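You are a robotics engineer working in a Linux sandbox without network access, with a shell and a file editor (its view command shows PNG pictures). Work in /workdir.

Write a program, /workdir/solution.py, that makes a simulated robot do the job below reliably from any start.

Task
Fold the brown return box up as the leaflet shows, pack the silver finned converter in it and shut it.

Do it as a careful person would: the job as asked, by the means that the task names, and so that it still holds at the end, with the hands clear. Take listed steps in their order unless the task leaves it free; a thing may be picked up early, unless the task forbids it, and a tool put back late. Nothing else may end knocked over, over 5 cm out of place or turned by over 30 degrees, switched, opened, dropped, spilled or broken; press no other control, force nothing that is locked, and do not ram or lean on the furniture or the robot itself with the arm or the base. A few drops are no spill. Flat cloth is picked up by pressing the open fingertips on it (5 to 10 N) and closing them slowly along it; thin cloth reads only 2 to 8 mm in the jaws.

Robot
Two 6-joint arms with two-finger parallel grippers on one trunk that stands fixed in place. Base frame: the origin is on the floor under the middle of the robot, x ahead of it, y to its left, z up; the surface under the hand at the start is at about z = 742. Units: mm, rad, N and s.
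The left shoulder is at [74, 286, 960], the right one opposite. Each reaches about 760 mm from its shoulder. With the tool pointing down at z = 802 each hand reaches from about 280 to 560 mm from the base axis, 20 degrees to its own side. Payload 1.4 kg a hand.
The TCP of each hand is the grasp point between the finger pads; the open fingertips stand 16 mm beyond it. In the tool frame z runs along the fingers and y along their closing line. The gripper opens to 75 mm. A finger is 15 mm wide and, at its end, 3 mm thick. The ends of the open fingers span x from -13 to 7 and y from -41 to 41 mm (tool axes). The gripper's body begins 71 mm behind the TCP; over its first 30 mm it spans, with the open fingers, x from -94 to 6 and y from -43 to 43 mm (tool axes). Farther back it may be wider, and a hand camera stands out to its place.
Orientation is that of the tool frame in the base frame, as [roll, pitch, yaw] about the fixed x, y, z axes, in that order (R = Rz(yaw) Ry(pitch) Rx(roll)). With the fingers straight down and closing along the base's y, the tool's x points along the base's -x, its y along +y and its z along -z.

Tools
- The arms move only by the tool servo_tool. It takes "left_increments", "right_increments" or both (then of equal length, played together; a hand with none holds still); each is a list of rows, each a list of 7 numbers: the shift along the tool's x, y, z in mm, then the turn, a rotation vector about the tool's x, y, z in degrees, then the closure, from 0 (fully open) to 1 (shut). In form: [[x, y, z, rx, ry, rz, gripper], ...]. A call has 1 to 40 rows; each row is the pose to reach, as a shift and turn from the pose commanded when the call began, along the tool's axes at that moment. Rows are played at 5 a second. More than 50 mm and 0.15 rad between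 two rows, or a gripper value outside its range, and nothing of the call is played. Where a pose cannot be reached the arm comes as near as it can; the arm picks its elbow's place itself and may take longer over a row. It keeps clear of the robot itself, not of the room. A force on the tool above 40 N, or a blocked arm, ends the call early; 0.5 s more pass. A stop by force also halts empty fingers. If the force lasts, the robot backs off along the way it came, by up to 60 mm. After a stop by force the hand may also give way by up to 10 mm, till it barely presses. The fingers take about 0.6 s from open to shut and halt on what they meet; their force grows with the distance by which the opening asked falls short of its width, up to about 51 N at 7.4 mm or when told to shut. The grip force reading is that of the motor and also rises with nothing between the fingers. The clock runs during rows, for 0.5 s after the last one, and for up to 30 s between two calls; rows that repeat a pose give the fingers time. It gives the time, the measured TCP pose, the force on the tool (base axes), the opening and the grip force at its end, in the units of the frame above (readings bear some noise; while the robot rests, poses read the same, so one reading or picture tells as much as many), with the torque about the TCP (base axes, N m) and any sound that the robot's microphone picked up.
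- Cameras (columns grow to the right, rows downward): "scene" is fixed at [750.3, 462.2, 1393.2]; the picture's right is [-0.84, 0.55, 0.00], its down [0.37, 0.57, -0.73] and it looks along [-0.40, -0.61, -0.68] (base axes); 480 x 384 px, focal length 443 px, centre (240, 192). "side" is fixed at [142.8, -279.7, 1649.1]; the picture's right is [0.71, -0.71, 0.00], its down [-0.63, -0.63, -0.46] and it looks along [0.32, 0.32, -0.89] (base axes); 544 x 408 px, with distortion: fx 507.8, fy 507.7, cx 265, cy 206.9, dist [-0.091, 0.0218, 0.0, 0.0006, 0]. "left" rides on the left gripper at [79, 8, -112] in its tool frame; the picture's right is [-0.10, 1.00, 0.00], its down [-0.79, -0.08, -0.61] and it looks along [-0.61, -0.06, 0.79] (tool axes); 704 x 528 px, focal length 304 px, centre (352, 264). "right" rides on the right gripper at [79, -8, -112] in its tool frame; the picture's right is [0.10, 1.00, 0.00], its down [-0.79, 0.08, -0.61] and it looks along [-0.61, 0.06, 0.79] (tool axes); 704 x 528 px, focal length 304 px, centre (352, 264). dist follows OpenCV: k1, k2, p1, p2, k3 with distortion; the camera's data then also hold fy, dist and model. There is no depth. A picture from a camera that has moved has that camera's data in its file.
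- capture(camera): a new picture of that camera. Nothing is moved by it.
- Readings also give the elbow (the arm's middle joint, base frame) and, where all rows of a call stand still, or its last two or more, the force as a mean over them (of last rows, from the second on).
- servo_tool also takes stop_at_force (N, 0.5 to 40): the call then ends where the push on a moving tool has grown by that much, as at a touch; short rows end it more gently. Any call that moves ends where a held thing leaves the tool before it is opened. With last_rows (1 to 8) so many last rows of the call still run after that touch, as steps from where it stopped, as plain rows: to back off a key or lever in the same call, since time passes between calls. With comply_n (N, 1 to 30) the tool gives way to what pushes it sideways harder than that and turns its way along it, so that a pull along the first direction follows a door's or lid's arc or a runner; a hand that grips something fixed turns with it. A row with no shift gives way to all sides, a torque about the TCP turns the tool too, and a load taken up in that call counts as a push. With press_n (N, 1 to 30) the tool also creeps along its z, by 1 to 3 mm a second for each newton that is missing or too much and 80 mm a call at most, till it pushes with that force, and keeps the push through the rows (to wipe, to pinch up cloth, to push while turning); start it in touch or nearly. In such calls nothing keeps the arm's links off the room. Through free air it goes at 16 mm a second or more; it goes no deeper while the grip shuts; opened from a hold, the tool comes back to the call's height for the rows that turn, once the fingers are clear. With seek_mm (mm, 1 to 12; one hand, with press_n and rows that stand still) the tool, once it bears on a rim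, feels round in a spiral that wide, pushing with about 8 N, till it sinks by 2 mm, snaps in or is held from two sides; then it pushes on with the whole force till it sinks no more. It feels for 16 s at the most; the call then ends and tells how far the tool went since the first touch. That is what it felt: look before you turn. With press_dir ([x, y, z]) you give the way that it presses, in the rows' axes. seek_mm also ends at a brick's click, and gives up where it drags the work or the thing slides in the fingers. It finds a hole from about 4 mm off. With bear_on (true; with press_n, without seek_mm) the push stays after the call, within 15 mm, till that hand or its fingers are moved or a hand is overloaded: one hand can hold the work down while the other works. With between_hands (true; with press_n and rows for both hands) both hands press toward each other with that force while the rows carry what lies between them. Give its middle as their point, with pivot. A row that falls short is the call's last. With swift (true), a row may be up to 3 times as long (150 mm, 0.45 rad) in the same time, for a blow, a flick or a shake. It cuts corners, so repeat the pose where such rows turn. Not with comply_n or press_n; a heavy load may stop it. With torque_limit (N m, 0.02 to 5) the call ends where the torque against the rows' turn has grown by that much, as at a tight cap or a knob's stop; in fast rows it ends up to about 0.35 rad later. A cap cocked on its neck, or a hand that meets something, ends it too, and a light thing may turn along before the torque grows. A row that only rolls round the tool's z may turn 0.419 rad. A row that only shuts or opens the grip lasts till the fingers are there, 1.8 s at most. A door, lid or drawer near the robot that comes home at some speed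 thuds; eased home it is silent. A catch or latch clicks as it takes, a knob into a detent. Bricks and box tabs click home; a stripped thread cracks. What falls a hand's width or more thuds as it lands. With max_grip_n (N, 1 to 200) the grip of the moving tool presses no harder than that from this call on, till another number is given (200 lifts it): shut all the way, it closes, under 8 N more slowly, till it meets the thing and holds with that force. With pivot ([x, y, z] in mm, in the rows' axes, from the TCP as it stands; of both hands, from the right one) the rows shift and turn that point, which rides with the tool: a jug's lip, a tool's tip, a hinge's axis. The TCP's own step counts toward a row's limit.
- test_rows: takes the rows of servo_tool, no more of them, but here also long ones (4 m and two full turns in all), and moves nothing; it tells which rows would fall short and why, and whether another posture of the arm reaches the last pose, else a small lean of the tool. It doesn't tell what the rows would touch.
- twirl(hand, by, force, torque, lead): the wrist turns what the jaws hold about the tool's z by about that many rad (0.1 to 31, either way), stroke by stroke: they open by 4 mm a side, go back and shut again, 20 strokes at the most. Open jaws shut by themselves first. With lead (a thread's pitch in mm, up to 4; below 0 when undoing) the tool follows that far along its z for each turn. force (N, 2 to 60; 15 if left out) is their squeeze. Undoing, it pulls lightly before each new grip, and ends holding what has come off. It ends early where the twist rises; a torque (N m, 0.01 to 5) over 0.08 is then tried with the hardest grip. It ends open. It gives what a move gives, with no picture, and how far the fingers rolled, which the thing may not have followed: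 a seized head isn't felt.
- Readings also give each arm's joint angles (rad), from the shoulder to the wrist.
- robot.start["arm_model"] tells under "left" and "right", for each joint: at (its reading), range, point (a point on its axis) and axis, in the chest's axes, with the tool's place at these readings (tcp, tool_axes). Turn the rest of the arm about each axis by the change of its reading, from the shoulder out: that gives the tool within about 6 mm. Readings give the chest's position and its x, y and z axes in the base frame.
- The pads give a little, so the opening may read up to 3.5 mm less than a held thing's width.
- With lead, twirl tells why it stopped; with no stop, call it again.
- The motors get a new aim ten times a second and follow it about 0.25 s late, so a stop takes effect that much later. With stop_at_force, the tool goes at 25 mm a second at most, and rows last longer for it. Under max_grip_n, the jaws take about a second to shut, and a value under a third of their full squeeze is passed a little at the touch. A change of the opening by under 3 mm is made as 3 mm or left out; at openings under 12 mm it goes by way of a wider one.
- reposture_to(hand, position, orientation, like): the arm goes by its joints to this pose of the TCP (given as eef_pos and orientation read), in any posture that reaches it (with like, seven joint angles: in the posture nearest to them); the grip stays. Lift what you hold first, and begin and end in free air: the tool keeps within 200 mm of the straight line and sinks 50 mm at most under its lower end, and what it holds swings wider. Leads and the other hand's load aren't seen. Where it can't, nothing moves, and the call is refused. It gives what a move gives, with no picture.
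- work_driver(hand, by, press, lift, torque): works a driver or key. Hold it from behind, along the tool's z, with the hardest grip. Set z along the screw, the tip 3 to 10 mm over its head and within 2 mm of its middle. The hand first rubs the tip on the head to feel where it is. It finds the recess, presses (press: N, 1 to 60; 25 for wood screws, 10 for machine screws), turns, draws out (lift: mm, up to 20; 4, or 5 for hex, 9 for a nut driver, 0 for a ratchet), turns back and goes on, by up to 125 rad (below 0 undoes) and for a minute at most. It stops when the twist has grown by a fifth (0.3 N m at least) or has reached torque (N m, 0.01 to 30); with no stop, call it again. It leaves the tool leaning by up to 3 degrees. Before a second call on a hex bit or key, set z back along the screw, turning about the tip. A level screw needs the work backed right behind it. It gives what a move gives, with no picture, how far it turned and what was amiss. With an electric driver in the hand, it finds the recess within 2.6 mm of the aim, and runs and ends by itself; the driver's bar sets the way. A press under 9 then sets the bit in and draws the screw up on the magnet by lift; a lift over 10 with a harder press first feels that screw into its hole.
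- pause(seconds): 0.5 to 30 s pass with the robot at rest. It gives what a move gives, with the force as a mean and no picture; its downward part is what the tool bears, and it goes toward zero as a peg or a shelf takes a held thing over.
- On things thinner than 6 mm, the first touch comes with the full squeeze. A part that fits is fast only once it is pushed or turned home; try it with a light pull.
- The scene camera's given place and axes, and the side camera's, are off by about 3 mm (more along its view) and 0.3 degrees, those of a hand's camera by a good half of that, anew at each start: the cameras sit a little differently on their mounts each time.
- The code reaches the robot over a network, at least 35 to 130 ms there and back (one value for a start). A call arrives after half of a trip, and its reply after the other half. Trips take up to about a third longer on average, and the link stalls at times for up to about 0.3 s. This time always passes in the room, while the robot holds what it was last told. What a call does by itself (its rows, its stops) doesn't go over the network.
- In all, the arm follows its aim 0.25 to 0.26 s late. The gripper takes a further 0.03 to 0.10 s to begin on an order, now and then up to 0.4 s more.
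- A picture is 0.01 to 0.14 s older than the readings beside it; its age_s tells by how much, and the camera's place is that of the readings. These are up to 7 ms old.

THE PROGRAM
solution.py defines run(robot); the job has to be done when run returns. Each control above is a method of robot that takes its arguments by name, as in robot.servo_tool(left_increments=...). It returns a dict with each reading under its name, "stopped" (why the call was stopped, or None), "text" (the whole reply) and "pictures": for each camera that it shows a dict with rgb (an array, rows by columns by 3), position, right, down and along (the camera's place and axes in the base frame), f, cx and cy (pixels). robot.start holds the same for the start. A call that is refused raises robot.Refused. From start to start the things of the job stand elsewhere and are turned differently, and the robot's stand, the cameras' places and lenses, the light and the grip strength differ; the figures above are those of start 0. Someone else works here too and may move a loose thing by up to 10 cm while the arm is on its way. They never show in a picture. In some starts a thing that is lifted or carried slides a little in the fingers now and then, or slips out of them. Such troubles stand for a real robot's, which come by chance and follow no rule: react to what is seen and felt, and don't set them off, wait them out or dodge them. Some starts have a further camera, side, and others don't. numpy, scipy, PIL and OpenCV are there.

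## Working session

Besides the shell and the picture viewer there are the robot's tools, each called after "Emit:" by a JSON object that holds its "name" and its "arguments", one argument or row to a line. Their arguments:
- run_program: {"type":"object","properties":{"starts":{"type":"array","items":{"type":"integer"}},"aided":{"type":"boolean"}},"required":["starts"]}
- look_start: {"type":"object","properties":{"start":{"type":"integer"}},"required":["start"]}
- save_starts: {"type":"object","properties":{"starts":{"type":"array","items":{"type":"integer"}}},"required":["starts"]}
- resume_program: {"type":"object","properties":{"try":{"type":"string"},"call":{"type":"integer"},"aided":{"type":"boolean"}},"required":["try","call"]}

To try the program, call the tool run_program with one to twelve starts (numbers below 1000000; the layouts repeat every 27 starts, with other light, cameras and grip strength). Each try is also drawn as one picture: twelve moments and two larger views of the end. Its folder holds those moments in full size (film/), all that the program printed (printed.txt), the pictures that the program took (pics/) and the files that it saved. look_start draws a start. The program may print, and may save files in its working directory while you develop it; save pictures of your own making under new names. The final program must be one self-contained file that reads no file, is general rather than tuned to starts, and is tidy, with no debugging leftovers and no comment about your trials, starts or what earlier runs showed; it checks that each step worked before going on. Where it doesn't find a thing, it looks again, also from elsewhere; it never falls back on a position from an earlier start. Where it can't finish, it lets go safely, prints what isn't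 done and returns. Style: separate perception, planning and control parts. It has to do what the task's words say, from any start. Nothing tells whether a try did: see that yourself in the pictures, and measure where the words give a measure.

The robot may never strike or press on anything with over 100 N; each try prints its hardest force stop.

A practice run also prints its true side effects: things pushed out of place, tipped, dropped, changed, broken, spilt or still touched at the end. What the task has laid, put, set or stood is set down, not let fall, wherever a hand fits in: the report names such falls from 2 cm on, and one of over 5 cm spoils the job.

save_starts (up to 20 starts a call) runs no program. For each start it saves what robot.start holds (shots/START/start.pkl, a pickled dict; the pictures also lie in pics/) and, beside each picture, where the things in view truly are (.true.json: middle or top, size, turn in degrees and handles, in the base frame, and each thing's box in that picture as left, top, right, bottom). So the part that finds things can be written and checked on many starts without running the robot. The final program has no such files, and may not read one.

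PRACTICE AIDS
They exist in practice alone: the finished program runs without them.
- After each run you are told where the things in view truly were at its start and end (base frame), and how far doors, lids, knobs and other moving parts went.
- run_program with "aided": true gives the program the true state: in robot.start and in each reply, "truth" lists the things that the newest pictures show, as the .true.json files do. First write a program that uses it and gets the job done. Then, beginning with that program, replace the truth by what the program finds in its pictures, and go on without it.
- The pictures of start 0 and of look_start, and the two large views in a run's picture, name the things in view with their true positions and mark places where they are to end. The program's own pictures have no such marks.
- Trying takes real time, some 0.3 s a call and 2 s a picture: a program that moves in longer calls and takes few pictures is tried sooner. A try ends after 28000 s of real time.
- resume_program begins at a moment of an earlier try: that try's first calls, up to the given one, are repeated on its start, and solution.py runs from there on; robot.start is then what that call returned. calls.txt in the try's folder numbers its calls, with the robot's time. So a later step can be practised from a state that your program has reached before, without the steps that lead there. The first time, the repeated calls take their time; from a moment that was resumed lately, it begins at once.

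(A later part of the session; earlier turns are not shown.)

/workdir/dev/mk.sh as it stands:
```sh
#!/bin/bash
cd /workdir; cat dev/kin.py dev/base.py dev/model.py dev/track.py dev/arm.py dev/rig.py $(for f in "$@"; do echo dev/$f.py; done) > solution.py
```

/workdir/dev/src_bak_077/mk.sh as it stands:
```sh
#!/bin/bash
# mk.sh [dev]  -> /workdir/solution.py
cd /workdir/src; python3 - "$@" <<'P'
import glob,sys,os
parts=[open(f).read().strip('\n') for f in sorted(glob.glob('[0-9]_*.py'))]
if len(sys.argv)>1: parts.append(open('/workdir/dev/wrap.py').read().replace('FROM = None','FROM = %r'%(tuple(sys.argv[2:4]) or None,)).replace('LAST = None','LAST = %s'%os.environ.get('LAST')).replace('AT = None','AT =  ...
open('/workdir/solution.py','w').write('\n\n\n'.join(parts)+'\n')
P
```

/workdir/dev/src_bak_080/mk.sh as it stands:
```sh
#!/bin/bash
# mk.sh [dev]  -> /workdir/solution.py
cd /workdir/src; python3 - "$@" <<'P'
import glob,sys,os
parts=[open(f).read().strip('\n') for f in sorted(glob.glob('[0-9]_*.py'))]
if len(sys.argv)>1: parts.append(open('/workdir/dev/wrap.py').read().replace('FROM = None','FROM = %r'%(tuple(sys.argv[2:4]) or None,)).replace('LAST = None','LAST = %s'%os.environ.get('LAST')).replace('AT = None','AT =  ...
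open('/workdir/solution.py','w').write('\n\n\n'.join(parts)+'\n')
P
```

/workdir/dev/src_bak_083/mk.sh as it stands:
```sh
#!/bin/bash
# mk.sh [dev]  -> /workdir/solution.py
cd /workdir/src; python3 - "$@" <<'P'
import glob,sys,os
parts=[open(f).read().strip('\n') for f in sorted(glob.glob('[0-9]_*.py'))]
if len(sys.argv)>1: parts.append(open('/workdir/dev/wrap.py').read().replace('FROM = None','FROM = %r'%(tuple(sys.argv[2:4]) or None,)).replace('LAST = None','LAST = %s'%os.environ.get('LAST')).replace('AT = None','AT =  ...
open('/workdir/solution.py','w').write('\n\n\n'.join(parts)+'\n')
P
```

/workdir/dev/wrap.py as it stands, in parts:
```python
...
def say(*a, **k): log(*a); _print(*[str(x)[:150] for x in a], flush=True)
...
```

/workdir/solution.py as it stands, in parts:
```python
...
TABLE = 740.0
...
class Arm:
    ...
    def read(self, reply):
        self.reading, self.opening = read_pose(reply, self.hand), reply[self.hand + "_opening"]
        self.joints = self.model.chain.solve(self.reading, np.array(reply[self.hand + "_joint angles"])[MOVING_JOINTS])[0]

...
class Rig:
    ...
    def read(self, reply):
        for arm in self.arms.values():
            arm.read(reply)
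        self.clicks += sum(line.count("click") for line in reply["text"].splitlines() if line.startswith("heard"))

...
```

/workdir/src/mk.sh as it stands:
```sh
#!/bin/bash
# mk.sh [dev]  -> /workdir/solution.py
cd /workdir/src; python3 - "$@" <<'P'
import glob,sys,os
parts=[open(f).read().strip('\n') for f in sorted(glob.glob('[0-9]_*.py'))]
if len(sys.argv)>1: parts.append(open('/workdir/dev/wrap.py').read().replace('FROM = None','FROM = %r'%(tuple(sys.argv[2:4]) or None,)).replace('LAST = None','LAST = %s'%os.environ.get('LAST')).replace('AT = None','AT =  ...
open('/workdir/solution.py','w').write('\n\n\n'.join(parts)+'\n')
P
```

```bash
cd /workdir; LAST=1 AT='{"lid":0}' src/mk.sh dev 088_start987654 0; cat >> solution.py <<'P'


_plain_find, _far_used = find_converter, []
def find_converter(views, strip, centre, distance, floor=TABLE):
    found = _plain_find(views, strip, centre, distance, floor)
    say('find', distance, len(views), None if found is None else np.round(found).tolist(), flush=True)
    if distance == 250 and not _far_used: return None
    _far_used.append(1)
    return found
P
grep -n "^FROM\|^AT\|^LAST\|^say\|def say\|find_converter" solution.py; python3 -c "import ast;ast.parse(open('/workdir/solution.py').read())"
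```

```text
740:def find_converter(views, strip, centre, distance, floor=TABLE):
1838:            self.converter = find_converter(self.views_from((x, y), 110, 190), self.strip, np.array([x + 40, y - 30]), 250)
1844:            self.converter = find_converter([self.rig.view("right")], self.strip, aim.point + (50, 0, 0), 130)
1929:            self.converter = find_converter([self.rig.view(carry.hand)], self.strip, before, 130)
2139:        place = find_converter(self.look(), self.strip, self.box.place, 40, TABLE + CARD)
2174:FROM = ('088_start987654', '0')
2175:LAST = 1
2176:AT = {"lid":0}
2181:def say(*a, **k): log(*a); _print(*[str(x)[:150] for x in a], flush=True)
2245:_find, _calibrate = find_converter, calibrate
2248:def find_converter(views, strip, centre, distance, floor=TABLE):
2293:_plain_find, _far_used = find_converter, []
2294:def find_converter(views, strip, centre, distance, floor=TABLE):
```

Emit:
{"name": "resume_program", "arguments": {
  "try": "086_start987654",
  "call": 125,
  "aided": true
}}

```text
start 987654: the program ran to its end; ended at 296 s after 46 calls; force stops 0; side effects: none; picture: runs/089_start987654/film.png
truly, at the start (base frame, mm): brown return box middle [267.0, 137.0, 741.0], turned -93.0 degrees; silver finned converter middle [333.0, -30.0, 752.0], turned 165.0 degrees; brown return box inside top [269.0, 137.0, 743.0], turned -93.0 degrees; brown return box right side middle [261.0, 36.0, 741.0], turned to 0.0 degrees (shut 90.0, open 0.0); brown return box right back ear middle [328.0, 33.0, 741.0], turned to 0.0 degrees (shut 90.0, open 0.0); brown return box right front ear middle [192.0, 41.0, 741.0], turned to 0.0 degrees (shut 90.0, open 0.0); burnt fan middle [229.0, -179.0, 754.0], turned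 -96.0 degrees; brown return box right lid wing middle [395.0, 39.0, 741.0], turned to 0.0 degrees (shut 90.0, open 0.0); tray middle [360.0, -160.0, 754.0], turned -90.0 degrees; brown return box left side middle [273.0, 237.0, 741.0], turned to 0.0 degrees (shut 90.0, open 0.0); brown return box left front ear middle [204.0, 241.0, 741.0], turned to 0.0 degrees (shut 90.0, open 0.0); brown return box left back ear middle [340.0, 233.0, 741.0], turned to 0.0 degrees (shut 90.0, open 0.0); brown return box back wall middle [335.0, 133.0, 741.0], turned to 0.0 degrees (shut 90.0, open 0.0); brown return box front wall middle [199.0, 141.0, 741.0], turned to -0.0 degrees (shut 90.0, open 0.0); brown return box wall top middle [176.0, 142.0, 741.0], turned to -0.0 degrees (shut 90.0, open 0.0); brown return box lid middle [398.0, 129.0, 741.0], turned to 0.0 degrees (shut 90.0, open 0.0)
truly, at the end (base frame, mm): brown return box middle [267.0, 137.0, 741.0], turned -93.0 degrees; silver finned converter middle [514.0, -36.0, 752.0], turned -173.0 degrees; brown return box inside top [269.0, 137.0, 743.0], turned -93.0 degrees; brown return box right side middle [261.0, 36.0, 741.0], turned to 0.0 degrees (shut 90.0, open 0.0); brown return box left side middle [273.0, 237.0, 741.0], turned to 0.0 degrees (shut 90.0, open 0.0); brown return box left front ear middle [204.0, 241.0, 741.0], turned to 0.0 degrees (shut 90.0, open 0.0); brown return box right back ear middle [328.0, 33.0, 741.0], turned to 0.0 degrees (shut 90.0, open 0.0); brown return box right front ear middle [192.0, 41.0, 741.0], turned to 0.0 degrees (shut 90.0, open 0.0); brown return box left back ear middle [340.0, 233.0, 741.0], turned to 0.0 degrees (shut 90.0, open 0.0); burnt fan middle [229.0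, -179.0, 754.0], turned -96.0 degrees; brown return box right lid wing middle [395.0, 39.0, 741.0], turned to 0.0 degrees (shut 90.0, open 0.0); tray middle [360.0, -160.0, 754.0], turned -90.0 degrees; brown return box front wall middle [199.0, 141.0, 741.0], turned to -0.0 degrees (shut 90.0, open 0.0); brown return box left lid wing middle [406.0, 219.0, 741.0], turned to 0.0 degrees (shut 90.0, open 0.0); brown return box back wall middle [335.0, 133.0, 741.0], turned to 0.0 degrees (shut 90.0, open 0.0); brown return box wall top middle [176.0, 142.0, 741.0], turned to -0.0 degrees (shut 90.0, open 0.0)
truly, parts that move: brown return box right side turns from 90 (shut) to 0 (open) degrees: 0 at the start, 0 to 0 on the way, 0 at the end; brown return box right back ear turns from 90 (shut) to 0 (open) degrees: 0 at the start, 0 to 0 on the way, 0 at the end; brown return box right front ear turns from 90 (shut) to 0 (open) degrees: 0 at the start, 0 to 0 on the way, 0 at the end; brown return box right lid wing turns from 90 (shut) to 0 (open) degrees: 0 at the start, 0 to 0 on the way, 0 at the end; brown return box left side turns from 90 (shut) to 0 (open) degrees: 0 at the start, 0 to 0 on the way, 0 at the end; brown return box left front ear turns from 90 (shut) to 0 (open) degrees: 0 at the start, 0 to 0 on the way, 0 at the end; brown return box left back ear turns from 90 (shut) to 0 (open) degrees: 0 at the start, 0 to 0 on the way, 0 at the end; brown return box back wall turns from 90 (shut) to 0 (open) degrees: 0 at the start, 0 to 0 on the way, 0 at the end
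find 250 2 None
find 250 2 None
find 250 2 None
find 250 2 [609.0, -49.0, 5.0]
find 250 2 None
find 130 1 [617.0, -57.0, 6.0]
find 250 2 [533.0, -63.0, 5.0]
== 1 put the converter out of the way: ok, attempts 1, call 146, t 296
```

```bash
cd /workdir; src/mk.sh; cmp solution.py dev/solution_final2.py && echo same; grep -n -E "pickle|truth|DevJob|open\(" solution.py; tail -3 solution.py
```

```text
same
            print("Not done:", "; ".join(left.goal for left in steps[index:]) + ".")
            return
    print("The box is folded, packed and shut.")
```

Emit:
{"name": "run_program", "arguments": {
  "starts": [27021,54020,81014,108006,135022,162025,189009,216000]
}}

```text
start 27021: the program ran to its end; ended at 1230 s after 553 calls; force stops 1, the hardest at 40 N; side effects: none; picture: runs/090_start27021/film.png
truly, at the start (base frame, mm): brown return box middle [267.0, 137.0, 741.0], turned -93.0 degrees; silver finned converter middle [333.0, -30.0, 752.0], turned 165.0 degrees; brown return box inside top [269.0, 137.0, 743.0], turned -93.0 degrees; brown return box right side middle [261.0, 36.0, 741.0], turned to 0.0 degrees (shut 90.0, open 0.0); brown return box right back ear middle [328.0, 33.0, 741.0], turned to 0.0 degrees (shut 90.0, open 0.0); burnt fan middle [229.0, -180.0, 754.0], turned -96.0 degrees; brown return box right front ear middle [192.0, 41.0, 741.0], turned to 0.0 degrees (shut 90.0, open 0.0); tray middle [360.0, -160.0, 754.0], turned -90.0 degrees; brown return box right lid wing middle [395.0, 39.0, 741.0], turned to 0.0 degrees (shut 90.0, open 0.0); brown return box left side middle [273.0, 237.0, 741.0], turned to 0.0 degrees (shut 90.0, open 0.0); brown return box back wall middle [335.0,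 133.0, 741.0], turned to 0.0 degrees (shut 90.0, open 0.0); brown return box left front ear middle [204.0, 241.0, 741.0], turned to 0.0 degrees (shut 90.0, open 0.0); brown return box left back ear middle [340.0, 233.0, 741.0], turned to 0.0 degrees (shut 90.0, open 0.0); brown return box front wall middle [199.0, 141.0, 741.0], turned to -0.0 degrees (shut 90.0, open 0.0); brown return box wall top middle [176.0, 142.0, 741.0], turned to -0.0 degrees (shut 90.0, open 0.0); brown return box lid middle [398.0, 129.0, 741.0], turned to 0.0 degrees (shut 90.0, open 0.0)
truly, at the end (base frame, mm): brown return box middle [359.0, 85.0, 741.0], turned 0.0 degrees; silver finned converter middle [341.0, 84.0, 755.0], turned -180.0 degrees; brown return box inside top [359.0, 87.0, 743.0], turned 0.0 degrees; brown return box wall top middle [359.0, 39.0, 779.0], turned to 94.1 degrees (shut 90.0, open 0.0); brown return box front wall middle [359.0, 36.0, 761.0], turned to 89.2 degrees (shut 90.0, open 0.0); brown return box left front ear middle [301.0, 39.0, 760.0], turned to 89.5 degrees (shut 90.0, open 0.0); brown return box inner wall middle [359.0, 43.0, 760.0], turned to 84.8 degrees (shut 90.0, open 0.0); tray middle [360.0, -160.0, 754.0], turned -90.0 degrees; brown return box lid flap middle [359.0, 47.0, 760.0], turned to 83.0 degrees (shut 90.0, open 0.0); brown return box back wall middle [358.0, 135.0, 761.0], turned to 86.9 degrees (shut 90.0, open 0.0); brown return box right front ear middle [417.0, 39.0, 760.0], turned to 89.5 degrees (shut 90.0, open 0.0); brown return box left back ear middle [298.0, 131.0, 760.0], turned to 89.2 degrees (shut 90.0, open 0.0); brown return box lid middle [358.0, 92.0, 777.0], turned to 96.2 degrees (shut 90.0, open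 0.0); burnt fan middle [229.0, -180.0, 754.0], turned -96.0 degrees; brown return box left side middle [277.0, 84.0, 761.0], turned to 89.7 degrees (shut 90.0, open 0.0); brown return box left lid wing middle [282.0, 90.0, 764.0], turned to 93.5 degrees (shut 90.0, open 0.0)
truly, parts that move: brown return box right side turns from 90 (shut) to 0 (open) degrees: 0 at the start, 0 to 135.4 on the way, 89.7 at the end; brown return box right back ear turns from 90 (shut) to 0 (open) degrees: 0 at the start, -129 to 172.1 on the way, 89.2 at the end; brown return box right front ear turns from 90 (shut) to 0 (open) degrees: 0 at the start, -2.1 to 159.5 on the way, 89.5 at the end; brown return box right lid wing turns from 90 (shut) to 0 (open) degrees: 0 at the start, 0 to 172 on the way, 93.4 at the end; brown return box left side turns from 90 (shut) to 0 (open) degrees: 0 at the start, 0 to 135.3 on the way, 89.7 at the end; brown return box back wall turns from 90 (shut) to 0 (open) degrees: 0 at the start, -11.1 to 90.9 on the way, 86.9 at the end; brown return box left front ear turns from 90 (shut) to 0 (open) degrees: 0 at the start, -2 to 159.9 on the way, 89.5 at the end; brown return box left back ear turns from 90 (shut) to 0 (open) degrees: 0 at the start, -111.4 to 172.1 on the way, 89.2 at the end
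Trying to fold up the right side: stopped in row 11 (right hand): the force on the tool passed its limit at 40 N (the readings are from after the stop); the commanded pose is now the measured one.
The box is folded, packed and shut.

start 54020: the program ran to its end; ended at 1254 s after 574 calls; force stops 0; side effects: none; picture: runs/090_start54020/film.png
truly, at the start (base frame, mm): brown return box middle [334.0, 124.0, 741.0], turned -128.0 degrees; silver finned converter middle [241.0, -81.0, 752.0], turned 21.0 degrees; brown return box inside top [336.0, 123.0, 743.0], turned -128.0 degrees; brown return box right back ear middle [326.0, 3.0, 741.0], turned to 0.0 degrees (shut 90.0, open 0.0); brown return box right side middle [272.0, 45.0, 741.0], turned to 0.0 degrees (shut 90.0, open 0.0); brown return box right lid wing middle [384.0, -29.0, 741.0], turned to 0.0 degrees (shut 90.0, open 0.0); brown return box right front ear middle [218.0, 87.0, 741.0], turned to -0.0 degrees (shut 90.0, open 0.0); burnt fan middle [229.0, -229.0, 754.0], turned -96.0 degrees; brown return box back wall middle [388.0, 82.0, 741.0], turned to 0.0 degrees (shut 90.0, open 0.0); tray middle [360.0, -210.0, 754.0], turned -90.0 degrees; brown return box left front ear middle [341.0, 246.0, 741.0], turned to -0.0 degrees (shut 90.0, open 0.0); brown return box lid middle [438.0, 43.0, 741.0], turned to 0.0 degrees (shut 90.0, open 0.0); brown return box wall top middle [263.0, 180.0, 741.0], turned to -0.0 degrees (shut 90.0, open 0.0); brown return box inner wall middle [245.0, 193.0, 741.0], turned to 0.0 degrees (shut 90.0, open 0.0); brown return box front wall middle [280.0, 166.0, 741.0], turned to -0.0 degrees (shut 90.0, open 0.0); brown return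 box left side middle [396.0, 203.0, 741.0], turned to 0.0 degrees (shut 90.0, open 0.0)
truly, at the end (base frame, mm): brown return box middle [353.0, 74.0, 741.0], turned -4.0 degrees; silver finned converter middle [353.0, 72.0, 755.0], turned -3.0 degrees; brown return box inside top [353.0, 76.0, 743.0], turned -4.0 degrees; brown return box wall top middle [350.0, 28.0, 779.0], turned to 94.4 degrees (shut 90.0, open 0.0); brown return box front wall middle [350.0, 25.0, 761.0], turned to 89.2 degrees (shut 90.0, open 0.0); brown return box left front ear middle [292.0, 32.0, 760.0], turned to 89.5 degrees (shut 90.0, open 0.0); brown return box inner wall middle [350.0, 32.0, 760.0], turned to 84.6 degrees (shut 90.0, open 0.0); brown return box lid flap middle [350.0, 36.0, 764.0], turned to 85.2 degrees (shut 90.0, open 0.0); brown return box left back ear middle [296.0, 124.0, 760.0], turned to 89.2 degrees (shut 90.0, open 0.0); brown return box back wall middle [356.0, 124.0, 761.0], turned to 86.7 degrees (shut 90.0, open 0.0); brown return box right front ear middle [408.0, 24.0, 760.0], turned to 89.5 degrees (shut 90.0, open 0.0); tray middle [360.0, -210.0, 754.0], turned -90.0 degrees; brown return box lid middle [353.0, 81.0, 779.0], turned to 94.0 degrees (shut 90.0, open 0.0); brown return box right back ear middle [416.0, 116.0, 760.0], turned to 89.2 degrees (shut 90.0, open 0.0); brown return box left lid wing middle [277.0, 84.0, 766.0], turned to 94.1 degrees (shut 90.0, open 0.0); burnt fan middle [229.0, -229.0, 754.0], turned -96.0 degrees
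truly, parts that move: brown return box right back ear turns from 90 (shut) to 0 (open) degrees: 0 at the start, -128.6 to 172.1 on the way, 89.2 at the end; brown return box right side turns from 90 (shut) to 0 (open) degrees: 0 at the start, 0 to 135.4 on the way, 89.6 at the end; brown return box right lid wing turns from 90 (shut) to 0 (open) degrees: 0 at the start, 0 to 172 on the way, 93.8 at the end; brown return box right front ear turns from 90 (shut) to 0 (open) degrees: -0 at the start, -2.1 to 159.1 on the way, 89.5 at the end; brown return box back wall turns from 90 (shut) to 0 (open) degrees: 0 at the start, -11.6 to 90.8 on the way, 86.7 at the end; brown return box left front ear turns from 90 (shut) to 0 (open) degrees: -0 at the start, -0.9 to 158.9 on the way, 89.5 at the end; brown return box lid turns from 90 (shut) to 0 (open) degrees: 0 at the start, -0.9 to 94.5 on the way, 94 at the end; brown return box wall top turns from 90 (shut) to 0 (open) degrees: -0 at the start, -0 to 97.6 on the way, 94.4 at the end
The box is folded, packed and shut.

start 81014: the program ran to its end; ended at 1340 s after 662 calls; force stops 0; side effects: none; picture: runs/090_start81014/film.png
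truly, at the start (base frame, mm): brown return box middle [395.0, 137.0, 741.0], turned -62.0 degrees; silver finned converter middle [234.0, -39.0, 752.0], turned -4.0 degrees; brown return box inside top [397.0, 137.0, 743.0], turned -62.0 degrees; brown return box left side middle [348.0, 226.0, 741.0], turned to 0.0 degrees (shut 90.0, open 0.0); brown return box left front ear middle [287.0, 193.0, 741.0], turned to -0.0 degrees (shut 90.0, open 0.0); brown return box left back ear middle [408.0, 257.0, 741.0], turned to 0.0 degrees (shut 90.0, open 0.0); burnt fan middle [229.0, -180.0, 754.0], turned -96.0 degrees; tray middle [360.0, -160.0, 754.0], turned -90.0 degrees; brown return box right front ear middle [381.0, 15.0, 741.0], turned to -0.0 degrees (shut 90.0, open 0.0); brown return box front wall middle [335.0, 105.0, 741.0], turned to -0.0 degrees (shut 90.0, open 0.0); brown return box wall top middle [315.0, 94.0, 741.0], turned to -0.0 degrees (shut 90.0, open 0.0); brown return box inner wall middle [296.0, 84.0, 741.0], turned to 0.0 degrees (shut 90.0, open 0.0); brown return box left lid wing middle [471.0, 279.0, 741.0], turned to 0.0 degrees (shut 90.0, open 0.0); brown return box back wall middle [456.0, 168.0, 741.0], turned to 0.0 degrees (shut 90.0, open 0.0); black test lead middle [345.0, 473.0, 744.0]; brown return box right side middle [442.0, 48.0, 741.0], turned to 0.0 degrees (shut 90.0, open 0.0)
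truly, at the end (base frame, mm): brown return box middle [362.0, 83.0, 741.0], turned -5.0 degrees; silver finned converter middle [359.0, 81.0, 755.0], turned -5.0 degrees; brown return box inside top [362.0, 84.0, 743.0], turned -5.0 degrees; brown return box wall top middle [358.0, 37.0, 779.0], turned to 93.4 degrees (shut 90.0, open 0.0); tray middle [360.0, -160.0, 754.0], turned -90.0 degrees; brown return box front wall middle [358.0, 33.0, 761.0], turned to 89.2 degrees (shut 90.0, open 0.0); brown return box lid flap middle [359.0, 45.0, 765.0], turned to 85.7 degrees (shut 90.0, open 0.0); brown return box inner wall middle [358.0, 41.0, 760.0], turned to 85.5 degrees (shut 90.0, open 0.0); brown return box left front ear middle [300.0, 42.0, 760.0], turned to 89.5 degrees (shut 90.0, open 0.0); brown return box left back ear middle [307.0, 134.0, 760.0], turned to 89.2 degrees (shut 90.0, open 0.0); brown return box back wall middle [367.0, 133.0, 761.0], turned to 86.7 degrees (shut 90.0, open 0.0); brown return box right front ear middle [416.0, 32.0, 761.0], turned to 89.5 degrees (shut 90.0, open 0.0); burnt fan middle [229.0, -180.0, 754.0], turned -96.0 degrees; brown return box lid middle [363.0, 90.0, 779.0], turned to 93.4 degrees (shut 90.0, open 0.0); brown return box left lid wing middle [287.0, 94.0, 766.0], turned to 93.1 degrees (shut 90.0, open 0.0); brown return box right back ear middle [426.0, 123.0, 760.0], turned to 89.2 degrees (shut 90.0, open 0.0)
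truly, parts that move: brown return box left side turns from 90 (shut) to 0 (open) degrees: 0 at the start, 0 to 131.7 on the way, 89.6 at the end; brown return box left front ear turns from 90 (shut) to 0 (open) degrees: -0 at the start, -0 to 158.7 on the way, 89.5 at the end; brown return box left back ear turns from 90 (shut) to 0 (open) degrees: 0 at the start, -105.8 to 172.1 on the way, 89.2 at the end; brown return box right front ear turns from 90 (shut) to 0 (open) degrees: -0 at the start, -1.2 to 159.5 on the way, 89.5 at the end; brown return box front wall turns from 90 (shut) to 0 (open) degrees: -0 at the start, -0 to 94.8 on the way, 89.2 at the end; brown return box wall top turns from 90 (shut) to 0 (open) degrees: -0 at the start, -0 to 96.7 on the way, 93.4 at the end; brown return box inner wall turns from 90 (shut) to 0 (open) degrees: 0 at the start, 0 to 109.7 on the way, 85.5 at the end; brown return box left lid wing turns from 90 (shut) to 0 (open) degrees: 0 at the start, 0 to 172 on the way, 93.1 at the end
Trying to put the converter out of the way: the fingers missed the converter.
The box is folded, packed and shut.

start 108006: the program ran to its end; ended at 1156 s after 555 calls; force stops 1, the hardest at 40 N; side effects: none; picture: runs/090_start108006/film.png
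truly, at the start (base frame, mm): brown return box middle [496.0, 118.0, 741.0], turned -121.0 degrees; silver finned converter middle [385.0, -67.0, 753.0], turned 74.0 degrees; brown return box inside top [497.0, 117.0, 743.0], turned -121.0 degrees; grey finger guard middle [379.0, -385.0, 746.0], turned -92.0 degrees; new fan middle [495.0, -510.0, 754.0], turned -86.0 degrees; brown return box inner wall middle [399.0, 176.0, 741.0], turned to 0.0 degrees (shut 90.0, open 0.0); blue charger middle [504.0, -335.0, 795.0], turned -90.0 degrees; brown return box wall top middle [418.0, 165.0, 741.0], turned to -0.0 degrees (shut 90.0, open 0.0); white dust filter middle [379.0, -285.0, 747.0], turned -87.0 degrees; brown return box right front ear middle [384.0, 68.0, 741.0], turned to -0.0 degrees (shut 90.0, open 0.0); brown return box front wall middle [437.0, 153.0, 741.0], turned to -0.0 degrees (shut 90.0, open 0.0); brown return box left front ear middle [488.0, 240.0, 741.0], turned to -0.0 degrees (shut 90.0, open 0.0); brown return box right side middle [444.0, 32.0, 741.0], turned to 0.0 degrees (shut 90.0, open 0.0); brown return box left side middle [548.0, 204.0, 741.0], turned to 0.0 degrees (shut 90.0, open 0.0); burnt fan middle [379.0, -180.0, 754.0], turned -96.0 degrees; brown return box right back ear middle [501.0, -3.0, 741.0], turned to 0.0 degrees (shut 90.0, open 0.0)
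truly, at the end (base frame, mm): brown return box middle [424.0, 84.0, 744.0], turned -1.0 degrees; silver finned converter middle [563.0, -50.0, 752.0], turned -1.0 degrees; brown return box inside top [424.0, 85.0, 745.0], turned -1.0 degrees; brown return box lid flap middle [426.0, 273.0, 751.0], turned to 0.2 degrees (shut 90.0, open 0.0); brown return box lid middle [425.0, 215.0, 748.0], turned to -0.2 degrees (shut 90.0, open 0.0); brown return box wall top middle [423.0, 11.0, 775.0], turned to 49.0 degrees (shut 90.0, open 0.0); brown return box inner wall middle [423.0, 29.0, 785.0], turned to 56.8 degrees (shut 90.0, open 0.0); brown return box left lid wing middle [335.0, 218.0, 748.0], turned to 0.4 degrees (shut 90.0, open 0.0); burnt fan middle [379.0, -180.0, 754.0], turned -96.0 degrees; brown return box left front ear middle [359.0, 36.0, 766.0], turned to 84.7 degrees (shut 90.0, open 0.0); brown return box front wall middle [423.0, 23.0, 757.0], turned to 53.2 degrees (shut 90.0, open 0.0); brown return box back wall middle [425.0, 152.0, 746.0], turned to 0.2 degrees (shut 90.0, open 0.0); brown return box left back ear middle [323.0, 146.0, 759.0], turned to -44.3 degrees (shut 90.0, open 0.0); brown return box right lid wing middle [516.0, 216.0, 749.0], turned to 0.3 degrees (shut 90.0, open 0.0); brown return box right front ear middle [487.0, 34.0, 766.0], turned to 84.6 degrees (shut 90.0, open 0.0); tray middle [509.0, -160.0, 754.0], turned -90.0 degrees
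truly, parts that move: brown return box inner wall turns from 90 (shut) to 0 (open) degrees: 0 at the start, 0 to 99.9 on the way, 56.8 at the end; brown return box wall top turns from 90 (shut) to 0 (open) degrees: -0 at the start, -0 to 97.8 on the way, 49 at the end; brown return box right front ear turns from 90 (shut) to 0 (open) degrees: -0 at the start, -1.4 to 159.2 on the way, 84.6 at the end; brown return box front wall turns from 90 (shut) to 0 (open) degrees: -0 at the start, -0 to 93.4 on the way, 53.2 at the end; brown return box left front ear turns from 90 (shut) to 0 (open) degrees: -0 at the start, -0.9 to 159.1 on the way, 84.7 at the end; brown return box right side turns from 90 (shut) to 0 (open) degrees: 0 at the start, 0 to 135 on the way, 76.3 at the end; brown return box left side turns from 90 (shut) to 0 (open) degrees: 0 at the start, 0 to 134.6 on the way, 73.1 at the end; brown return box right back ear turns from 90 (shut) to 0 (open) degrees: 0 at the start, -128.6 to 0.6 on the way, -62.4 at the end
Trying to roll the inner wall in and its tabs into their slots: stopped in row 7 (left hand): the force on the tool passed its limit at 40 N (the readings are from after the stop); the commanded pose is now the measured one.
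Trying to roll the inner wall in and its tabs into their slots: the inner wall does not pass the ears.
Trying to roll the inner wall in and its tabs into their slots: the inner wall does not pass the ears.
Trying to roll the inner wall in and its tabs into their slots: the inner wall does not pass the ears.
Trying to roll the inner wall in and its tabs into their slots: the inner wall does not pass the ears.
Not done: roll the inner wall in and its tabs into their slots; press the tabs till they click; draw the box within reach; fold in the left back ear; crease the left back ear; fold in the right back ear; crease the right back ear; raise the back wall; fold the right wing; fold the left wing; crease the right wing; crease the left wing; set the box down for packing; fold the flap; pack the converter; shut the lid.

start 135022: the program ran to its end; ended at 1173 s after 569 calls; force stops 0; side effects: none; picture: runs/090_start135022/film.png
truly, at the start (base frame, mm): brown return box middle [327.0, 199.0, 741.0], turned -94.0 degrees; silver finned converter middle [462.0, -30.0, 752.0], turned -116.0 degrees; brown return box inside top [329.0, 199.0, 743.0], turned -94.0 degrees; blue charger middle [354.0, -335.0, 795.0], turned -90.0 degrees; grey finger guard middle [229.0, -385.0, 746.0], turned -92.0 degrees; white dust filter middle [229.0, -285.0, 747.0], turned -87.0 degrees; new fan middle [345.0, -510.0, 754.0], turned -86.0 degrees; brown return box left front ear middle [265.0, 304.0, 741.0], turned to -0.0 degrees (shut 90.0, open 0.0); brown return box left side middle [334.0, 300.0, 741.0], turned to 0.0 degrees (shut 90.0, open 0.0); brown return box front wall middle [259.0, 204.0, 741.0], turned to -0.0 degrees (shut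 90.0, open 0.0); brown return box wall top middle [237.0, 205.0, 741.0], turned to -0.0 degrees (shut 90.0, open 0.0); brown return box inner wall middle [215.0, 206.0, 741.0], turned to 0.0 degrees (shut 90.0, open 0.0); brown return box left back ear middle [401.0, 295.0, 741.0], turned to 0.0 degrees (shut 90.0, open 0.0); brown return box back wall middle [395.0, 195.0, 741.0], turned to 0.0 degrees (shut 90.0, open 0.0); burnt fan middle [229.0, -180.0, 754.0], turned -96.0 degrees; brown return box right front ear middle [252.0, 103.0, 741.0], turned to -0.0 degrees (shut 90.0, open 0.0)
truly, at the end (base frame, mm): brown return box middle [370.0, 90.0, 741.0], turned -3.0 degrees; silver finned converter middle [358.0, 91.0, 755.0], turned 177.0 degrees; brown return box inside top [370.0, 92.0, 743.0], turned -3.0 degrees; brown return box wall top middle [368.0, 44.0, 779.0], turned to 92.6 degrees (shut 90.0, open 0.0); tray middle [360.0, -160.0, 754.0], turned -90.0 degrees; brown return box front wall middle [368.0, 41.0, 761.0], turned to 89.2 degrees (shut 90.0, open 0.0); brown return box left back ear middle [313.0, 139.0, 760.0], turned to 89.3 degrees (shut 90.0, open 0.0); brown return box left front ear middle [310.0, 47.0, 760.0], turned to 89.5 degrees (shut 90.0, open 0.0); brown return box back wall middle [373.0, 140.0, 761.0], turned to 86.7 degrees (shut 90.0, open 0.0); brown return box inner wall middle [368.0, 48.0, 760.0], turned to 86.4 degrees (shut 90.0, open 0.0); brown return box lid flap middle [368.0, 52.0, 763.0], turned to 85.1 degrees (shut 90.0, open 0.0); brown return box right front ear middle [426.0, 41.0, 761.0], turned to 89.5 degrees (shut 90.0, open 0.0); brown return box lid middle [371.0, 97.0, 779.0], turned to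 94.1 degrees (shut 90.0, open 0.0); burnt fan middle [229.0, -180.0, 754.0], turned -96.0 degrees; brown return box right back ear middle [432.0, 133.0, 760.0], turned to 89.2 degrees (shut 90.0, open 0.0); brown return box left lid wing middle [294.0, 99.0, 765.0], turned to 93.6 degrees (shut 90.0, open 0.0)
truly, parts that move: brown return box left front ear turns from 90 (shut) to 0 (open) degrees: -0 at the start, -1.2 to 159.2 on the way, 89.5 at the end; brown return box left side turns from 90 (shut) to 0 (open) degrees: 0 at the start, 0 to 134.8 on the way, 90.1 at the end; brown return box front wall turns from 90 (shut) to 0 (open) degrees: -0 at the start, -0 to 92.7 on the way, 89.2 at the end; brown return box wall top turns from 90 (shut) to 0 (open) degrees: -0 at the start, -0 to 97.9 on the way, 92.6 at the end; brown return box inner wall turns from 90 (shut) to 0 (open) degrees: 0 at the start, 0 to 110.2 on the way, 86.4 at the end; brown return box left back ear turns from 90 (shut) to 0 (open) degrees: 0 at the start, -110.7 to 172.1 on the way, 89.3 at the end; brown return box back wall turns from 90 (shut) to 0 (open) degrees: 0 at the start, -14.6 to 90.9 on the way, 86.7 at the end; brown return box right front ear turns from 90 (shut) to 0 (open) degrees: -0 at the start, -1.9 to 159.3 on the way, 89.5 at the end
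Trying to fold up the right side: stopped in row 9 (right hand): the arm was blocked (hand on something outside); the commanded pose is now the measured one.
Trying to fold up the right side: stopped in row 8 (right hand): the arm was blocked (hand on something outside); the commanded pose is now the measured one.
The box is folded, packed and shut.

start 162025: the program ran to its end; ended at 1489 s after 685 calls; force stops 1, the hardest at 40 N; side effects: none; picture: runs/090_start162025/film.png
truly, at the start (base frame, mm): brown return box middle [390.0, 11.0, 741.0], turned -102.0 degrees; silver finned converter middle [369.0, -142.0, 752.0], turned -13.0 degrees; brown return box inside top [392.0, 10.0, 743.0], turned -102.0 degrees; brown return box left front ear middle [343.0, 123.0, 741.0], turned to -0.0 degrees (shut 90.0, open 0.0); brown return box left side middle [411.0, 109.0, 741.0], turned to 0.0 degrees (shut 90.0, open 0.0); brown return box inner wall middle [280.0, 34.0, 741.0], turned to 0.0 degrees (shut 90.0, open 0.0); brown return box wall top middle [301.0, 30.0, 741.0], turned to -0.0 degrees (shut 90.0, open 0.0); brown return box front wall middle [323.0, 25.0, 741.0], turned to -0.0 degrees (shut 90.0, open 0.0); brown return box right front ear middle [301.0, -73.0, 741.0], turned to -0.0 degrees (shut 90.0, open 0.0); brown return box right side middle [369.0, -88.0, 741.0], turned to 0.0 degrees (shut 90.0, open 0.0); brown return box left back ear middle [477.0, 94.0, 741.0], turned to 0.0 degrees (shut 90.0, open 0.0); brown return box right back ear middle [435.0, -102.0, 741.0], turned to 0.0 degrees (shut 90.0, open 0.0); burnt fan middle [329.0, -280.0, 754.0], turned -96.0 degrees; brown return box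 back wall middle [457.0, -4.0, 741.0], turned to 0.0 degrees (shut 90.0, open 0.0); brown return box right lid wing middle [502.0, -106.0, 741.0], turned to 0.0 degrees (shut 90.0, open 0.0); tray middle [460.0, -260.0, 754.0], turned -90.0 degrees
truly, at the end (base frame, mm): brown return box middle [380.0, 50.0, 741.0], turned -12.0 degrees; silver finned converter middle [378.0, 48.0, 755.0], turned -11.0 degrees; brown return box inside top [381.0, 52.0, 743.0], turned -12.0 degrees; brown return box wall top middle [371.0, 5.0, 779.0], turned to 94.3 degrees (shut 90.0, open 0.0); brown return box front wall middle [370.0, 2.0, 761.0], turned to 89.2 degrees (shut 90.0, open 0.0); brown return box lid flap middle [373.0, 13.0, 766.0], turned to 86.5 degrees (shut 90.0, open 0.0); brown return box left back ear middle [331.0, 107.0, 760.0], turned to 89.2 degrees (shut 90.0, open 0.0); brown return box inner wall middle [372.0, 9.0, 760.0], turned to 84.6 degrees (shut 90.0, open 0.0); brown return box left front ear middle [314.0, 17.0, 760.0], turned to 89.5 degrees (shut 90.0, open 0.0); brown return box right front ear middle [428.0, -7.0, 760.0], turned to 89.5 degrees (shut 90.0, open 0.0); brown return box back wall middle [390.0, 99.0, 761.0], turned to 86.6 degrees (shut 90.0, open 0.0); brown return box lid middle [382.0, 57.0, 780.0], turned to 92.4 degrees (shut 90.0, open 0.0); brown return box left lid wing middle [307.0, 70.0, 767.0], turned to 94.4 degrees (shut 90.0, open 0.0); burnt fan middle [329.0, -280.0, 754.0], turned -96.0 degrees; brown return box left side middle [300.0, 66.0, 761.0], turned to 89.7 degrees (shut 90.0, open 0.0); brown return box right side middle [460.0, 34.0, 761.0], turned to 89.6 degrees (shut 90.0, open 0.0)
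truly, parts that move: brown return box left front ear turns from 90 (shut) to 0 (open) degrees: -0 at the start, -1.2 to 159 on the way, 89.5 at the end; brown return box left side turns from 90 (shut) to 0 (open) degrees: 0 at the start, 0 to 134.8 on the way, 89.7 at the end; brown return box inner wall turns from 90 (shut) to 0 (open) degrees: 0 at the start, 0 to 108.6 on the way, 84.6 at the end; brown return box wall top turns from 90 (shut) to 0 (open) degrees: -0 at the start, -0 to 98.4 on the way, 94.3 at the end; brown return box front wall turns from 90 (shut) to 0 (open) degrees: -0 at the start, -0.1 to 93.7 on the way, 89.2 at the end; brown return box right front ear turns from 90 (shut) to 0 (open) degrees: -0 at the start, -1.9 to 159.1 on the way, 89.5 at the end; brown return box right side turns from 90 (shut) to 0 (open) degrees: 0 at the start, -0.1 to 135.3 on the way, 89.6 at the end; brown return box left back ear turns from 90 (shut) to 0 (open) degrees: 0 at the start, -105.6 to 172.1 on the way, 89.2 at the end
Trying to roll the inner wall in and its tabs into their slots: stopped in row 1 (left hand): the force on the tool passed its limit at 40 N (the readings are from after the stop); the commanded pose is now the measured one.
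Trying to roll the inner wall in and its tabs into their slots: the doubled wall is not between the fingers.
Trying to fold the left wing: the fingers missed the card.
Trying to fold the left wing: the fingers missed the card.
The box is folded, packed and shut.

start 189009: the program ran to its end; ended at 1118 s after 527 calls; force stops 0; side effects: none; picture: runs/090_start189009/film.png
truly, at the start (base frame, mm): brown return box middle [384.0, 87.0, 741.0], turned -92.0 degrees; silver finned converter middle [593.0, -94.0, 752.0], turned -14.0 degrees; brown return box inside top [386.0, 87.0, 743.0], turned -92.0 degrees; brown return box left front ear middle [318.0, 190.0, 741.0], turned to -0.0 degrees (shut 90.0, open 0.0); brown return box left side middle [387.0, 188.0, 741.0], turned to 0.0 degrees (shut 90.0, open 0.0); burnt fan middle [329.0, -230.0, 754.0], turned -96.0 degrees; brown return box front wall middle [316.0, 90.0, 741.0], turned to -0.0 degrees (shut 90.0, open 0.0); brown return box right front ear middle [311.0, -11.0, 741.0], turned to -0.0 degrees (shut 90.0, open 0.0); brown return box left back ear middle [455.0, 185.0, 741.0], turned to 0.0 degrees (shut 90.0, open 0.0); brown return box wall top middle [293.0, 90.0, 741.0], turned to -0.0 degrees (shut 90.0, open 0.0); brown return box inner wall middle [271.0, 91.0, 741.0], turned to 0.0 degrees (shut 90.0, open 0.0); brown return box right side middle [381.0, -13.0, 741.0], turned to 0.0 degrees (shut 90.0, open 0.0); brown return box back wall middle [452.0, 85.0, 741.0], turned to 0.0 degrees (shut 90.0, open 0.0); tray middle [460.0, -210.0, 754.0], turned -90.0 degrees; brown return box right back ear middle [448.0, -15.0, 741.0], turned to 0.0 degrees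 (shut 90.0, open 0.0); brown return box left lid wing middle [521.0, 173.0, 741.0], turned to 0.0 degrees (shut 90.0, open 0.0)
truly, at the end (base frame, mm): brown return box middle [372.0, 49.0, 741.0], turned -2.0 degrees; silver finned converter middle [368.0, 48.0, 755.0], turned -2.0 degrees; brown return box inside top [373.0, 51.0, 743.0], turned -2.0 degrees; brown return box wall top middle [371.0, 3.0, 779.0], turned to 94.7 degrees (shut 90.0, open 0.0); brown return box front wall middle [371.0, 0.0, 761.0], turned to 89.2 degrees (shut 90.0, open 0.0); burnt fan middle [329.0, -230.0, 754.0], turned -96.0 degrees; brown return box left front ear middle [313.0, 6.0, 760.0], turned to 89.5 degrees (shut 90.0, open 0.0); brown return box lid flap middle [371.0, 12.0, 764.0], turned to 85.5 degrees (shut 90.0, open 0.0); brown return box inner wall middle [371.0, 7.0, 760.0], turned to 84.2 degrees (shut 90.0, open 0.0); brown return box left back ear middle [314.0, 97.0, 760.0], turned to 89.2 degrees (shut 90.0, open 0.0); brown return box back wall middle [374.0, 99.0, 761.0], turned to 86.7 degrees (shut 90.0, open 0.0); brown return box right front ear middle [429.0, 1.0, 760.0], turned to 89.5 degrees (shut 90.0, open 0.0); brown return box lid middle [373.0, 56.0, 779.0], turned to 93.7 degrees (shut 90.0, open 0.0); brown return box right back ear middle [434.0, 93.0, 760.0], turned to 89.2 degrees (shut 90.0, open 0.0); brown return box left lid wing middle [297.0, 57.0, 766.0], turned to 93.9 degrees (shut 90.0, open 0.0); tray middle [460.0, -210.0, 754.0], turned -90.0 degrees
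truly, parts that move: brown return box left front ear turns from 90 (shut) to 0 (open) degrees: -0 at the start, -0.8 to 158.9 on the way, 89.5 at the end; brown return box left side turns from 90 (shut) to 0 (open) degrees: 0 at the start, 0 to 134.6 on the way, 89.7 at the end; brown return box front wall turns from 90 (shut) to 0 (open) degrees: -0 at the start, -0 to 93.3 on the way, 89.2 at the end; brown return box right front ear turns from 90 (shut) to 0 (open) degrees: -0 at the start, -2.6 to 159.4 on the way, 89.5 at the end; brown return box left back ear turns from 90 (shut) to 0 (open) degrees: 0 at the start, -106.2 to 172.1 on the way, 89.2 at the end; brown return box wall top turns from 90 (shut) to 0 (open) degrees: -0 at the start, -0 to 98.3 on the way, 94.7 at the end; brown return box inner wall turns from 90 (shut) to 0 (open) degrees: 0 at the start, 0 to 108.5 on the way, 84.2 at the end; brown return box right side turns from 90 (shut) to 0 (open) degrees: 0 at the start, 0 to 135.6 on the way, 89.7 at the end
The box is folded, packed and shut.

start 216000: the program ran to its end; ended at 1186 s after 549 calls; force stops 0; side effects: none; picture: runs/090_start216000/film.png
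truly, at the start (base frame, mm): brown return box middle [394.0, -33.0, 741.0], turned -93.0 degrees; silver finned converter middle [377.0, -201.0, 752.0], turned -158.0 degrees; brown return box inside top [396.0, -33.0, 743.0], turned -93.0 degrees; brown return box left front ear middle [330.0, 71.0, 741.0], turned to -0.0 degrees (shut 90.0, open 0.0); brown return box left side middle [400.0, 67.0, 741.0], turned to 0.0 degrees (shut 90.0, open 0.0); brown return box wall top middle [303.0, -28.0, 741.0], turned to -0.0 degrees (shut 90.0, open 0.0); brown return box front wall middle [326.0, -30.0, 741.0], turned to -0.0 degrees (shut 90.0, open 0.0); brown return box inner wall middle [282.0, -27.0, 741.0], turned to 0.0 degrees (shut 90.0, open 0.0); brown return box left back ear middle [467.0, 63.0, 741.0], turned to 0.0 degrees (shut 90.0, open 0.0); burnt fan middle [279.0, -330.0, 754.0], turned -96.0 degrees; tray middle [410.0, -310.0, 754.0], turned -90.0 degrees; brown return box right front ear middle [319.0, -130.0, 741.0], turned to -0.0 degrees (shut 90.0, open 0.0); brown return box back wall middle [462.0, -37.0, 741.0], turned to 0.0 degrees (shut 90.0, open 0.0); brown return box right side middle [388.0, -134.0, 741.0], turned to 0.0 degrees (shut 90.0, open 0.0); brown return box left lid wing middle [532.0, 49.0, 741.0], turned to 0.0 degrees (shut 90.0, open 0.0); black test lead middle [395.0, 323.0, 744.0]
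truly, at the end (base frame, mm): brown return box middle [369.0, 47.0, 741.0], turned -5.0 degrees; silver finned converter middle [356.0, 47.0, 755.0], turned 174.0 degrees; brown return box inside top [369.0, 49.0, 743.0], turned -5.0 degrees; brown return box wall top middle [364.0, 1.0, 779.0], turned to 94.7 degrees (shut 90.0, open 0.0); brown return box front wall middle [364.0, -2.0, 761.0], turned to 89.2 degrees (shut 90.0, open 0.0); brown return box left front ear middle [306.0, 7.0, 760.0], turned to 89.5 degrees (shut 90.0, open 0.0); brown return box inner wall middle [365.0, 5.0, 760.0], turned to 84.2 degrees (shut 90.0, open 0.0); brown return box lid flap middle [365.0, 9.0, 764.0], turned to 85.2 degrees (shut 90.0, open 0.0); brown return box left back ear middle [313.0, 98.0, 760.0], turned to 89.2 degrees (shut 90.0, open 0.0); brown return box back wall middle [373.0, 97.0, 761.0], turned to 86.7 degrees (shut 90.0, open 0.0); black test lead middle [350.0, 332.0, 744.0]; brown return box right front ear middle [422.0, -4.0, 760.0], turned to 89.5 degrees (shut 90.0, open 0.0); brown return box lid middle [369.0, 54.0, 779.0], turned to 93.9 degrees (shut 90.0, open 0.0); brown return box left lid wing middle [293.0, 59.0, 766.0], turned to 93.9 degrees (shut 90.0, open 0.0); brown return box right back ear middle [432.0, 87.0, 760.0], turned to 89.2 degrees (shut 90.0, open 0.0); brown return box left side middle [287.0, 55.0, 761.0], turned to 89.8 degrees (shut 90.0, open 0.0)
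truly, parts that move: brown return box left front ear turns from 90 (shut) to 0 (open) degrees: -0 at the start, -0.3 to 159 on the way, 89.5 at the end; brown return box left side turns from 90 (shut) to 0 (open) degrees: 0 at the start, 0 to 134.2 on the way, 89.8 at the end; brown return box wall top turns from 90 (shut) to 0 (open) degrees: -0 at the start, -0 to 95.9 on the way, 94.7 at the end; brown return box front wall turns from 90 (shut) to 0 (open) degrees: -0 at the start, -0 to 93.7 on the way, 89.2 at the end; brown return box inner wall turns from 90 (shut) to 0 (open) degrees: 0 at the start, 0 to 102.9 on the way, 84.2 at the end; brown return box left back ear turns from 90 (shut) to 0 (open) degrees: 0 at the start, -105.9 to 172.1 on the way, 89.2 at the end; brown return box right front ear turns from 90 (shut) to 0 (open) degrees: -0 at the start, -2.7 to 159.3 on the way, 89.5 at the end; brown return box back wall turns from 90 (shut) to 0 (open) degrees: 0 at the start, -10.9 to 90.9 on the way, 86.7 at the end
The box is folded, packed and shut.
```

```bash
cd /workdir; cmp solution.py dev/solution_final2.py && echo same; wc solution.py; ls runs | tail -12
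```

```text
same
  2169  12413 102470 solution.py
086_start654321
086_start987654
088_start987654
089_start987654
090_start108006
090_start135022
090_start162025
090_start189009
090_start216000
090_start27021
090_start54020
090_start81014
```

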